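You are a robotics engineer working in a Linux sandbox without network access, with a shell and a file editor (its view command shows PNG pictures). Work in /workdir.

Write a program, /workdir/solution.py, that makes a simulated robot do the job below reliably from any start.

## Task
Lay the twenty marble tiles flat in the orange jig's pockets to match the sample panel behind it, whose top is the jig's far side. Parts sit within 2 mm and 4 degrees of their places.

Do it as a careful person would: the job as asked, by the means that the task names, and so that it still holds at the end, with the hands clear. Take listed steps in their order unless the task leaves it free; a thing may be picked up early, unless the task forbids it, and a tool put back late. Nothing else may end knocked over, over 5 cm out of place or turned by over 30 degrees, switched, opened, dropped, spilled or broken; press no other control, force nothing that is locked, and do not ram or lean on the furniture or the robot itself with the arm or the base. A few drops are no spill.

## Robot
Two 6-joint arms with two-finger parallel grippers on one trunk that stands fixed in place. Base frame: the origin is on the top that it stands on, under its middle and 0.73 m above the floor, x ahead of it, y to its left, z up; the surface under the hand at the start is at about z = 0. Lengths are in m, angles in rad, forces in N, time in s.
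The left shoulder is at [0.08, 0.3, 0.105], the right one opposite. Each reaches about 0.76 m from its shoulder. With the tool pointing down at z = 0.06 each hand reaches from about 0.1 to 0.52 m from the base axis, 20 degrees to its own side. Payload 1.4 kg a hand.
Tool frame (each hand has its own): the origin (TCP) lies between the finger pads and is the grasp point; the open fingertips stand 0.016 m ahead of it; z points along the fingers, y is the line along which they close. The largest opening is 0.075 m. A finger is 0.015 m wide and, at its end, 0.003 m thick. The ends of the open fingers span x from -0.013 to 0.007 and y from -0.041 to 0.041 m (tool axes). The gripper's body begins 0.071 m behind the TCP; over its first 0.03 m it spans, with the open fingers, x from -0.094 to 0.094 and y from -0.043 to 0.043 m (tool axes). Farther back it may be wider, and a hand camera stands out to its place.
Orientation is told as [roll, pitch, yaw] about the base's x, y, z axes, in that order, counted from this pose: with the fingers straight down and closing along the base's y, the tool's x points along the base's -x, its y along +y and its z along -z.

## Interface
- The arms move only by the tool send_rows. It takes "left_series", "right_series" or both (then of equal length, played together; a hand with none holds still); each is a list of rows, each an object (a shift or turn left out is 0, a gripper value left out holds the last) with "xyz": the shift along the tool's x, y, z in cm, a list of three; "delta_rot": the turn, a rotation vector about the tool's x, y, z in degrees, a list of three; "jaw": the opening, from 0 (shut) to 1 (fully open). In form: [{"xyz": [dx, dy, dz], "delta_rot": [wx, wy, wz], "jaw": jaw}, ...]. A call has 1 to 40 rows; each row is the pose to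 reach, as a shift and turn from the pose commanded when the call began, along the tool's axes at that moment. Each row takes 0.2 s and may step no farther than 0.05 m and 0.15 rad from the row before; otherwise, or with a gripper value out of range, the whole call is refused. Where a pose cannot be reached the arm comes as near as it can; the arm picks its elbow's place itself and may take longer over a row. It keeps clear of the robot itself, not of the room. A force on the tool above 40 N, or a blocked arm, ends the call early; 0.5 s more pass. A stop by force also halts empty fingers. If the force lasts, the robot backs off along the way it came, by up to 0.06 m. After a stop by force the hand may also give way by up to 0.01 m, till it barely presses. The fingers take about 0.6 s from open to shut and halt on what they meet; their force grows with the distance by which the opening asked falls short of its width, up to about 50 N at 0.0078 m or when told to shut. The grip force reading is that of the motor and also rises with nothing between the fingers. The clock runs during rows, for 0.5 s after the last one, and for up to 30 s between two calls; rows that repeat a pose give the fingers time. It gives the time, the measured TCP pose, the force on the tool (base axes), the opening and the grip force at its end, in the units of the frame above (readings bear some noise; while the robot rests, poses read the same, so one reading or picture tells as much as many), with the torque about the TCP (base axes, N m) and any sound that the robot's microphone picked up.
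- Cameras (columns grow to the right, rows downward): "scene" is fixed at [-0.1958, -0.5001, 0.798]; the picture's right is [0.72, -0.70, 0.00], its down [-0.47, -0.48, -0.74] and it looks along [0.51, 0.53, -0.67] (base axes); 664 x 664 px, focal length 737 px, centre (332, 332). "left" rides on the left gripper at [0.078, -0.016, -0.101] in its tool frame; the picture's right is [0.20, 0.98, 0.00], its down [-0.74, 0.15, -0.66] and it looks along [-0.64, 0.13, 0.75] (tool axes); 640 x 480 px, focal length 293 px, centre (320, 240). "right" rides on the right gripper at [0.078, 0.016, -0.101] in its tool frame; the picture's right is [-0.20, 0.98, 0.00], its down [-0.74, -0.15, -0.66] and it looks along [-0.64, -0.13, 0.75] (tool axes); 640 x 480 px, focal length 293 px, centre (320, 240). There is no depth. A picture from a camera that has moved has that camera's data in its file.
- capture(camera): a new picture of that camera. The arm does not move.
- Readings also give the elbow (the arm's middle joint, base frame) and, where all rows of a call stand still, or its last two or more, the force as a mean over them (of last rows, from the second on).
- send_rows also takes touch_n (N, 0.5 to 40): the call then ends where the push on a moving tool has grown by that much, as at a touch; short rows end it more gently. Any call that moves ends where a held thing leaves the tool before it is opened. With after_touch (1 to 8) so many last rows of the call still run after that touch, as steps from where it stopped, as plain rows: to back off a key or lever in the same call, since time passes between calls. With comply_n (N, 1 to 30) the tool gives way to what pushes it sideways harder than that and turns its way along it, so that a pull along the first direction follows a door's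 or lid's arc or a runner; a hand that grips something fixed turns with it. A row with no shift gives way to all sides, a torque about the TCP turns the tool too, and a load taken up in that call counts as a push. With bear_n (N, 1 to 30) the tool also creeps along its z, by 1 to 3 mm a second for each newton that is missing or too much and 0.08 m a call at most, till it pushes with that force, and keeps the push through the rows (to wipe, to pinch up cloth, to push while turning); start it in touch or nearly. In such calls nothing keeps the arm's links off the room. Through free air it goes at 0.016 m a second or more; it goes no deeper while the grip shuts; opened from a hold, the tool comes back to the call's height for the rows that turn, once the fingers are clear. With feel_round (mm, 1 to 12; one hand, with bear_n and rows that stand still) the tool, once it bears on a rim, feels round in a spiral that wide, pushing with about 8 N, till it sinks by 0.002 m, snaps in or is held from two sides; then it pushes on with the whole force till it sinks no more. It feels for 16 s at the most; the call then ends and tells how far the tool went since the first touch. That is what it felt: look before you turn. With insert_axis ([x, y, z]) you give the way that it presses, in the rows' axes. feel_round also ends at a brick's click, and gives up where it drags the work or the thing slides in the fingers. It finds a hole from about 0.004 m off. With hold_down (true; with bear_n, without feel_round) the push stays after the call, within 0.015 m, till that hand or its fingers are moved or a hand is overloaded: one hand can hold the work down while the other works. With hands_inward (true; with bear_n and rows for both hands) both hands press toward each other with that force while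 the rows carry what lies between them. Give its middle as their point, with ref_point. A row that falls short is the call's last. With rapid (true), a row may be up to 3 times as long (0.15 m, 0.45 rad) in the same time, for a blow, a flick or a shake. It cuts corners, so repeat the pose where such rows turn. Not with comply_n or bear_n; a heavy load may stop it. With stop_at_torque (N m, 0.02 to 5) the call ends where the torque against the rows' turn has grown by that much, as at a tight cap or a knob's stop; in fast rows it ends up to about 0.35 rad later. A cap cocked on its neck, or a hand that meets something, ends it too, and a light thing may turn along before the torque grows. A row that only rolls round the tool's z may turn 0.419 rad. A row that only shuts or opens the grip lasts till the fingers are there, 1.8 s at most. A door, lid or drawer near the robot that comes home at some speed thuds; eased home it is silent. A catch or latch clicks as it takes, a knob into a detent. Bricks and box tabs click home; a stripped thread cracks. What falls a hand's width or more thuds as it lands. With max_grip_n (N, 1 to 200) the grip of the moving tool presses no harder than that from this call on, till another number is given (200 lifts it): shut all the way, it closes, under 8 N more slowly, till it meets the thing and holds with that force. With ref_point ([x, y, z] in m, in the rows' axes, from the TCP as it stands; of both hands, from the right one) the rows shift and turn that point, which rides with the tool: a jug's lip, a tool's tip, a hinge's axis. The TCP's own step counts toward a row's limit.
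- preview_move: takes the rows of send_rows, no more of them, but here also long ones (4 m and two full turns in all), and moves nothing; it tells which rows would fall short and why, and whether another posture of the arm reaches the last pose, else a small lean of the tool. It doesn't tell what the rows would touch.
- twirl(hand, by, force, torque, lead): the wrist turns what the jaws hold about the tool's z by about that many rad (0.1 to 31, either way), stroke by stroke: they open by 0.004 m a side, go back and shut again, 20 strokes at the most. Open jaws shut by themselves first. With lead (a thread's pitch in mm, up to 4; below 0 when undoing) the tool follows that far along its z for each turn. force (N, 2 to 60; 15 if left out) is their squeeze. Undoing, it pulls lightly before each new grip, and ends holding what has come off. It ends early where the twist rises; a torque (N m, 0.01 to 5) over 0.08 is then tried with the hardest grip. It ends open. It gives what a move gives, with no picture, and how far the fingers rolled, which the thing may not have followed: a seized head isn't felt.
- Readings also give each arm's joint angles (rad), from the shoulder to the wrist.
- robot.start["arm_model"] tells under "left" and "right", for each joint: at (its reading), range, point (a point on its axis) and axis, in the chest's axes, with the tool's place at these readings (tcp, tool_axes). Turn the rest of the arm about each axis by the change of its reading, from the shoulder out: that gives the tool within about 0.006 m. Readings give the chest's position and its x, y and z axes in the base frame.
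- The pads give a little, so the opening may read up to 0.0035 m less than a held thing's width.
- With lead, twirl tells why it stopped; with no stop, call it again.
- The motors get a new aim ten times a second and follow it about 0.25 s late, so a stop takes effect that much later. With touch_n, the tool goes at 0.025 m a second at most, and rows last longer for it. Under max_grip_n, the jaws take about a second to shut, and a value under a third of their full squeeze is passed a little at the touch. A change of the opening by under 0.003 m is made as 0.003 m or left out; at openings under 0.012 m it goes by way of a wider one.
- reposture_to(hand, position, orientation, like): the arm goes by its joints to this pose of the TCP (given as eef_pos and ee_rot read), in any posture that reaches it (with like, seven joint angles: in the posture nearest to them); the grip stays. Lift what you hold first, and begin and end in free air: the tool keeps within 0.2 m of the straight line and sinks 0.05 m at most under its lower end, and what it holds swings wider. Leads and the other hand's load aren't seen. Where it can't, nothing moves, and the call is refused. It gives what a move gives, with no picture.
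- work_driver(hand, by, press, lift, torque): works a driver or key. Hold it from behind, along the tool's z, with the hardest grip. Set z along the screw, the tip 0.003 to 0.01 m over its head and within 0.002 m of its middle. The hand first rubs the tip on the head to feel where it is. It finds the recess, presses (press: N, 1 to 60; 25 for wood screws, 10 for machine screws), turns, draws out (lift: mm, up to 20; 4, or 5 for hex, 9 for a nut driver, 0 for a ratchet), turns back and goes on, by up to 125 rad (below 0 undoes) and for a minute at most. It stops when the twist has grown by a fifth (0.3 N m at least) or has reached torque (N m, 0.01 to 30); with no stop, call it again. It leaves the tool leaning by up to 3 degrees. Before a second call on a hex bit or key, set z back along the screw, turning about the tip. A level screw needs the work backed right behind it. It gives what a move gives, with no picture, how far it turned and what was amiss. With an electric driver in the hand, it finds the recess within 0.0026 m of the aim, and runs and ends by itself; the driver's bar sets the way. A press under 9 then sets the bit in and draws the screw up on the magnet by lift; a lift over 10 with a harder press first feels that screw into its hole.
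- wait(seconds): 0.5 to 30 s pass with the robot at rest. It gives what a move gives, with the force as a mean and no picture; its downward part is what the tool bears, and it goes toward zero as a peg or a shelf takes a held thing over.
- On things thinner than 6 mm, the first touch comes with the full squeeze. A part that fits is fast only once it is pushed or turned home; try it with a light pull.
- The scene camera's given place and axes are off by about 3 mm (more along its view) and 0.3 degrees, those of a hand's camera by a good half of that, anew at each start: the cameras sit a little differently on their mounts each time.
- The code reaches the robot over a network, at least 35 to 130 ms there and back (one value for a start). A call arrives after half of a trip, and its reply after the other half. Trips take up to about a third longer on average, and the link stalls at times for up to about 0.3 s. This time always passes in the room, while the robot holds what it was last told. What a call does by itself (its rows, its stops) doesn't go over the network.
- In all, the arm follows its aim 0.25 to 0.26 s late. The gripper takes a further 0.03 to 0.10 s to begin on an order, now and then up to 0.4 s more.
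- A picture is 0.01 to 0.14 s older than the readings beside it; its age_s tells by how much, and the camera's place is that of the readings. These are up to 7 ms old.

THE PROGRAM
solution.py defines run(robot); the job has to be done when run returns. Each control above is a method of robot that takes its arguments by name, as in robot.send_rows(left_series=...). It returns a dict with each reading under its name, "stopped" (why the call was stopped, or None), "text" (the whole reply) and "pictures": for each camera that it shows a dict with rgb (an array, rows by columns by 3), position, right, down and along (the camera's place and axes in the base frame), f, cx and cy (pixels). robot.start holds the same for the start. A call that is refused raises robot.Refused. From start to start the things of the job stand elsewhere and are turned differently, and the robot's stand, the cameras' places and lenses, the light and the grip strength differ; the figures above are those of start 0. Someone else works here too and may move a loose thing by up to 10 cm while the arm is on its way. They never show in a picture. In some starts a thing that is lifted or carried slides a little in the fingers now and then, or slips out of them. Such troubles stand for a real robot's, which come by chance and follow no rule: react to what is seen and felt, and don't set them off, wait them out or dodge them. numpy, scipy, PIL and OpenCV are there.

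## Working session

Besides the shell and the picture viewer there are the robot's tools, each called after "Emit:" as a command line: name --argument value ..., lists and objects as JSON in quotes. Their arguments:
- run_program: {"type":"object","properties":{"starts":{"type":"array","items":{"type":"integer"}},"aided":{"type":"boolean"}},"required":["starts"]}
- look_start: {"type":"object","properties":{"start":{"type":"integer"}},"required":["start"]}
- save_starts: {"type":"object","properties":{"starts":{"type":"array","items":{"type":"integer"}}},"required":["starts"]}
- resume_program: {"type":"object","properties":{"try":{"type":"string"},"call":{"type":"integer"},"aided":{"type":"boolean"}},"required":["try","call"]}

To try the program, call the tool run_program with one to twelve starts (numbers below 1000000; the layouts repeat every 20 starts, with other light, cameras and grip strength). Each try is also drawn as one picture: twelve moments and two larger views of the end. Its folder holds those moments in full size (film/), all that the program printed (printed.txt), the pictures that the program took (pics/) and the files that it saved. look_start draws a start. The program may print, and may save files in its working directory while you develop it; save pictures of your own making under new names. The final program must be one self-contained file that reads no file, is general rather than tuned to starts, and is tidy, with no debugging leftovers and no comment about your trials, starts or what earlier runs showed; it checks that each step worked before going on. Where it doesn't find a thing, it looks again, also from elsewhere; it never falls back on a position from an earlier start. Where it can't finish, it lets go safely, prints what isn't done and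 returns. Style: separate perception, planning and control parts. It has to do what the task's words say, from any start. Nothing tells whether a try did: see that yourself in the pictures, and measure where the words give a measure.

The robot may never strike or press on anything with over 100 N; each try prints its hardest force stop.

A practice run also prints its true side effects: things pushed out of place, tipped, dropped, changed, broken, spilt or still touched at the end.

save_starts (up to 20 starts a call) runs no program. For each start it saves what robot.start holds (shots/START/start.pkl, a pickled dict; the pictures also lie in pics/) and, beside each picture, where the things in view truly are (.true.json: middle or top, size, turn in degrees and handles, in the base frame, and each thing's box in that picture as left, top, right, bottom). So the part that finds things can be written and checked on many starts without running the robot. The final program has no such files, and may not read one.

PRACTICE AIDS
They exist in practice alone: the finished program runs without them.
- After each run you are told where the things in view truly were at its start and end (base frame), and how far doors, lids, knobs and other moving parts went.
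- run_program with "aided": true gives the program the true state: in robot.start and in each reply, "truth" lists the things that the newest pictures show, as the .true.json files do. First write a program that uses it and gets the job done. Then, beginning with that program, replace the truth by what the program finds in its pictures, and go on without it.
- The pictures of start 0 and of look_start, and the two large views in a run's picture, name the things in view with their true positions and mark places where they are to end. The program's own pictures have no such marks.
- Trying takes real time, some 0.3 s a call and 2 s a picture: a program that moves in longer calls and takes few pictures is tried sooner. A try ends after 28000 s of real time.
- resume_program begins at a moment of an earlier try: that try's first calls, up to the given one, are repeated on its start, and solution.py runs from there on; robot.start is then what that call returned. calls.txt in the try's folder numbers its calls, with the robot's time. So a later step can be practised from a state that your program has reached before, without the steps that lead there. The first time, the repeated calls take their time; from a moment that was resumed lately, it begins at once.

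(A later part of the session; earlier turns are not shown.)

View /workdir/v/a.png

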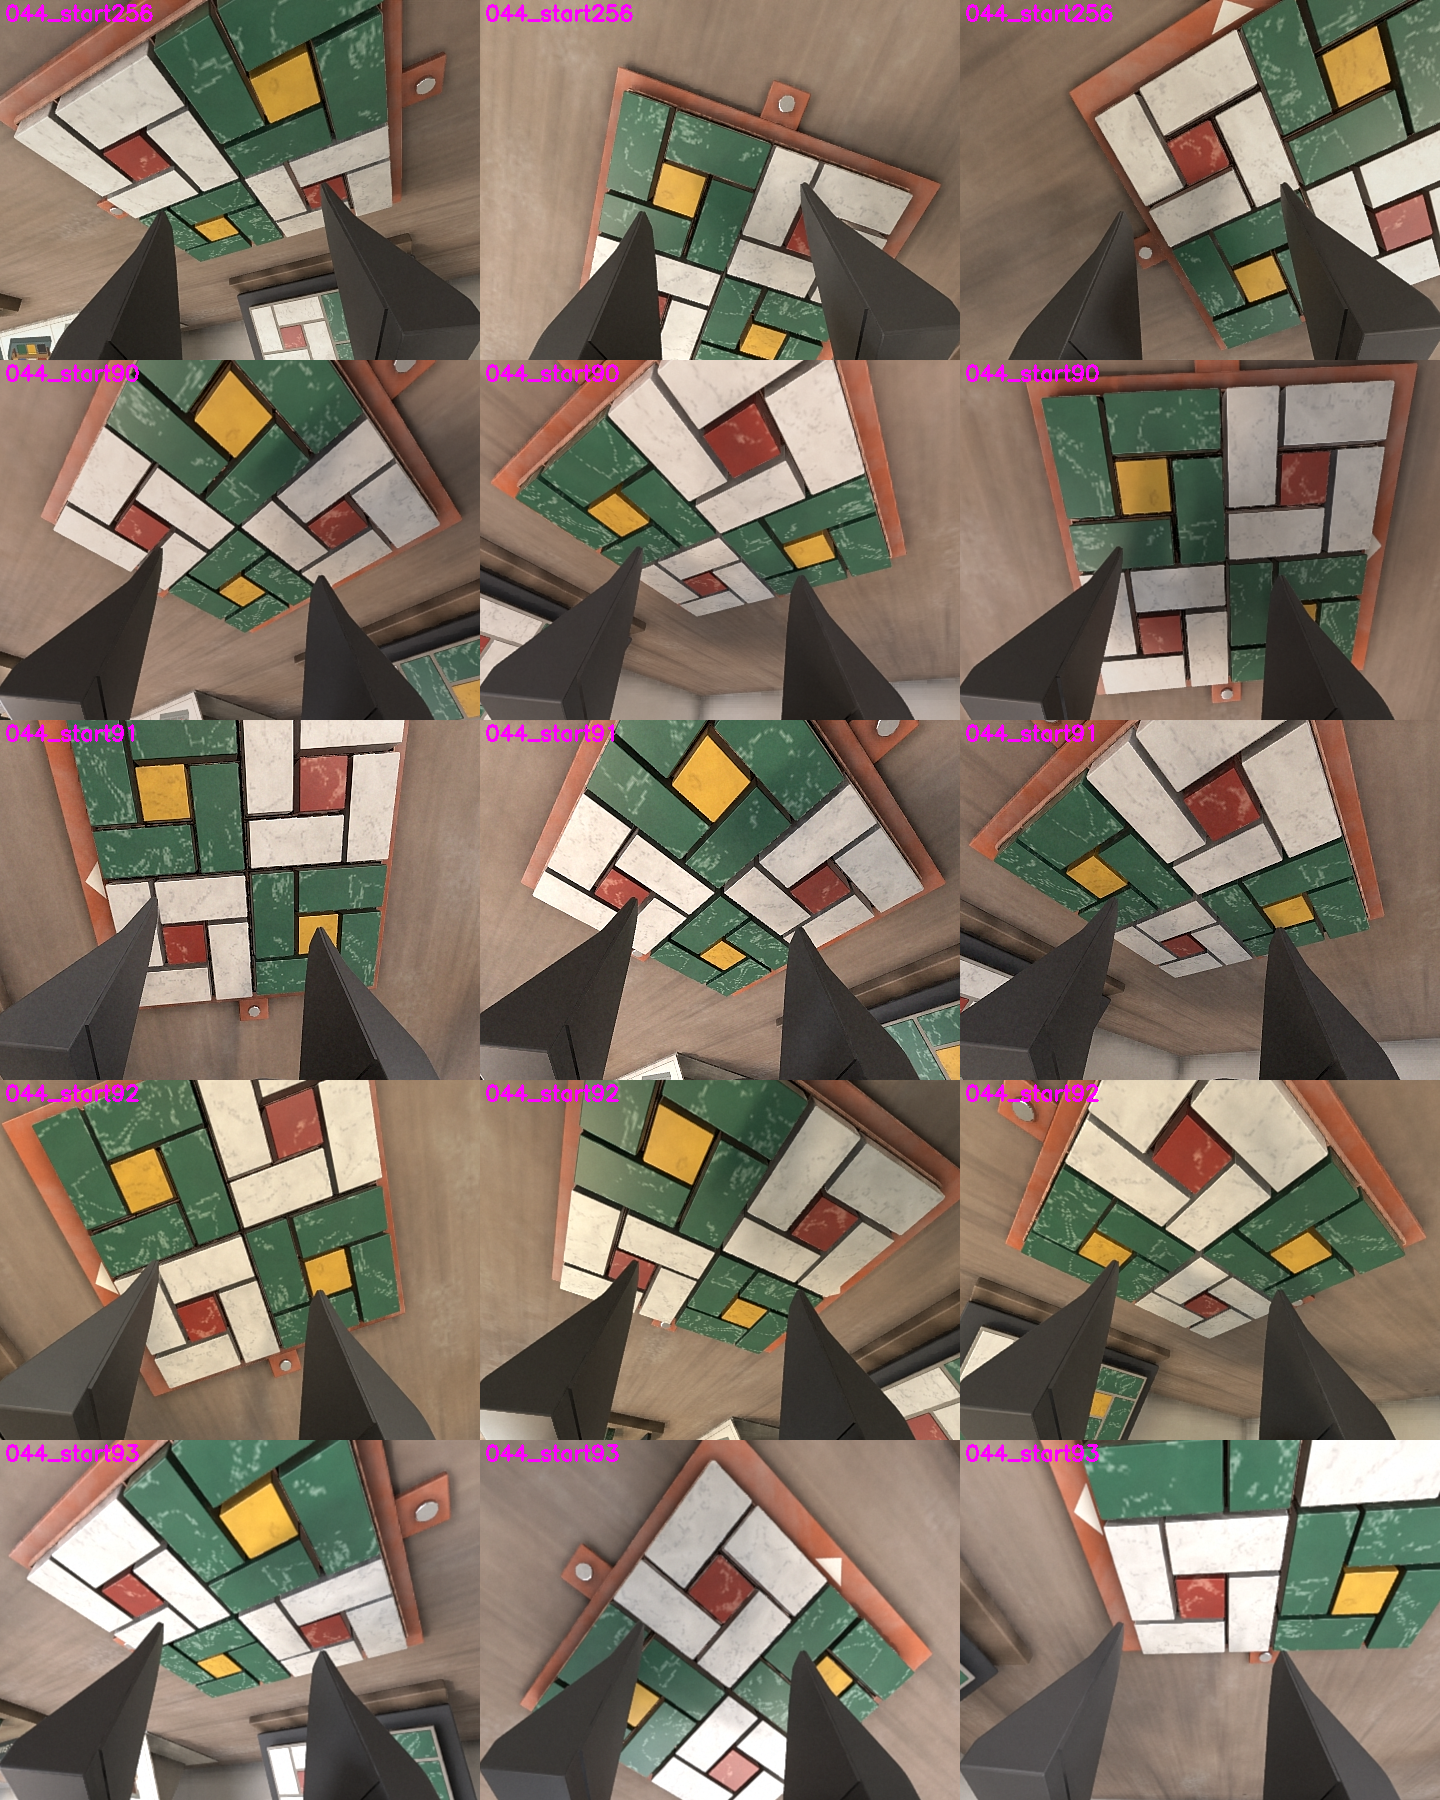

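View /workdir/v/b.png

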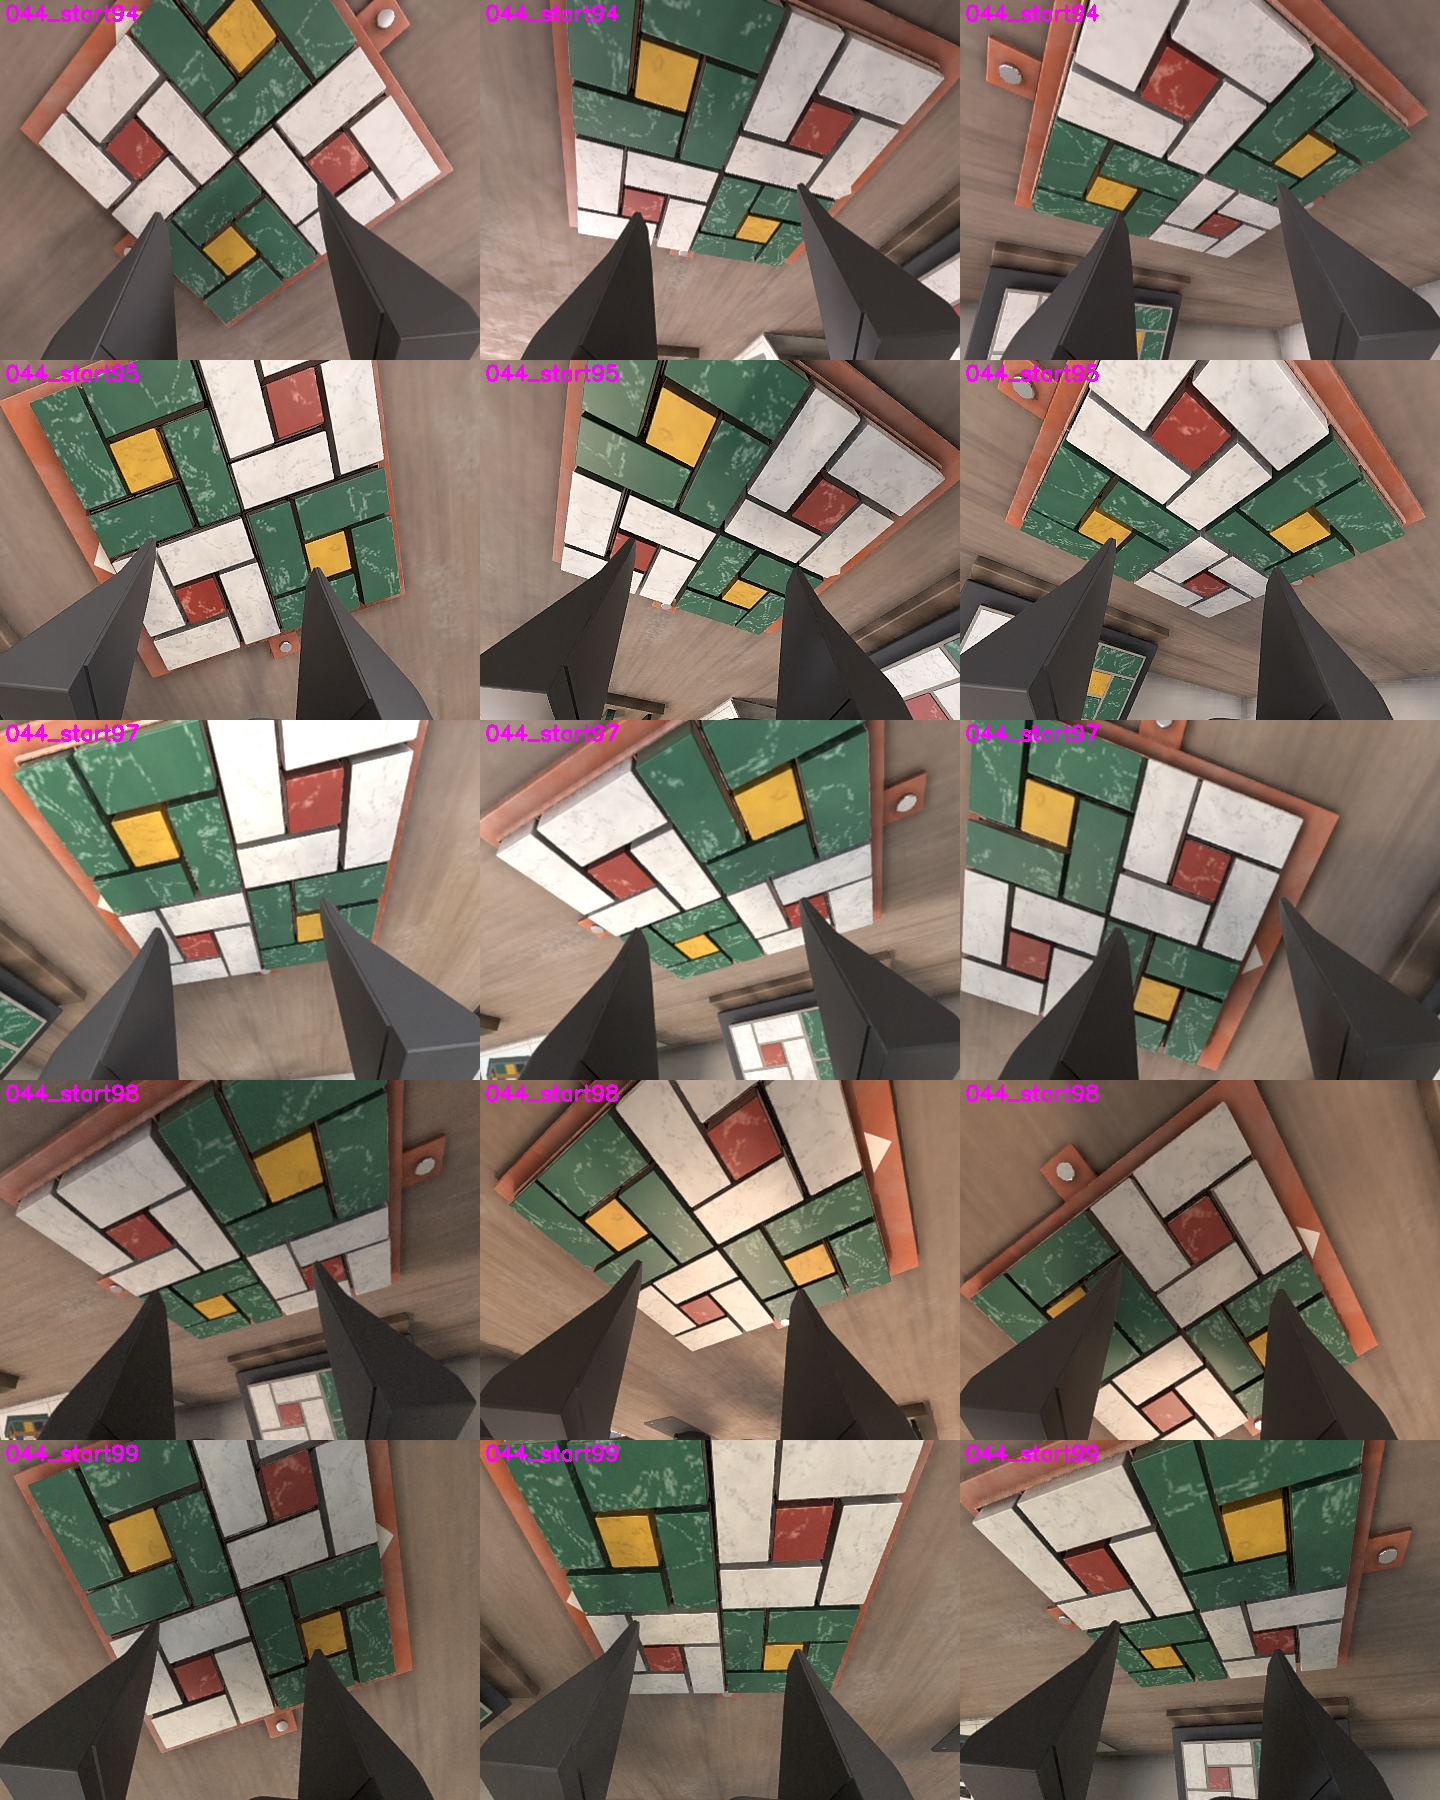

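```bash
cd /workdir && cat runs/043_*/printed.txt runs/044_*/printed.txt | sed -E 's/ (white|green|red|yellow) / X /; s/(left|right) hand/hand/' | sort | uniq -c | sort -rn; echo "tries with slips: $(grep -l slipped runs/04[34]_*/printed.txt | wc -l)"; cmp solution.py v/final_043.py && echo same
```

```text
     20 Setback: a X tile slipped out of the fingers
     20 All twenty tiles lie in their pockets.
     15 Setback: a X tile isn't where it was
      5 Setback: there is no room to take a X tile this way
      5 Setback: the tile has slid too far in the fingers to be laid
      4 Setback: the fingers didn't get hold of a X tile
      2 Setback: the held tile can't be made out
      2 Setback: the hand fell short
tries with slips: 9
same
```

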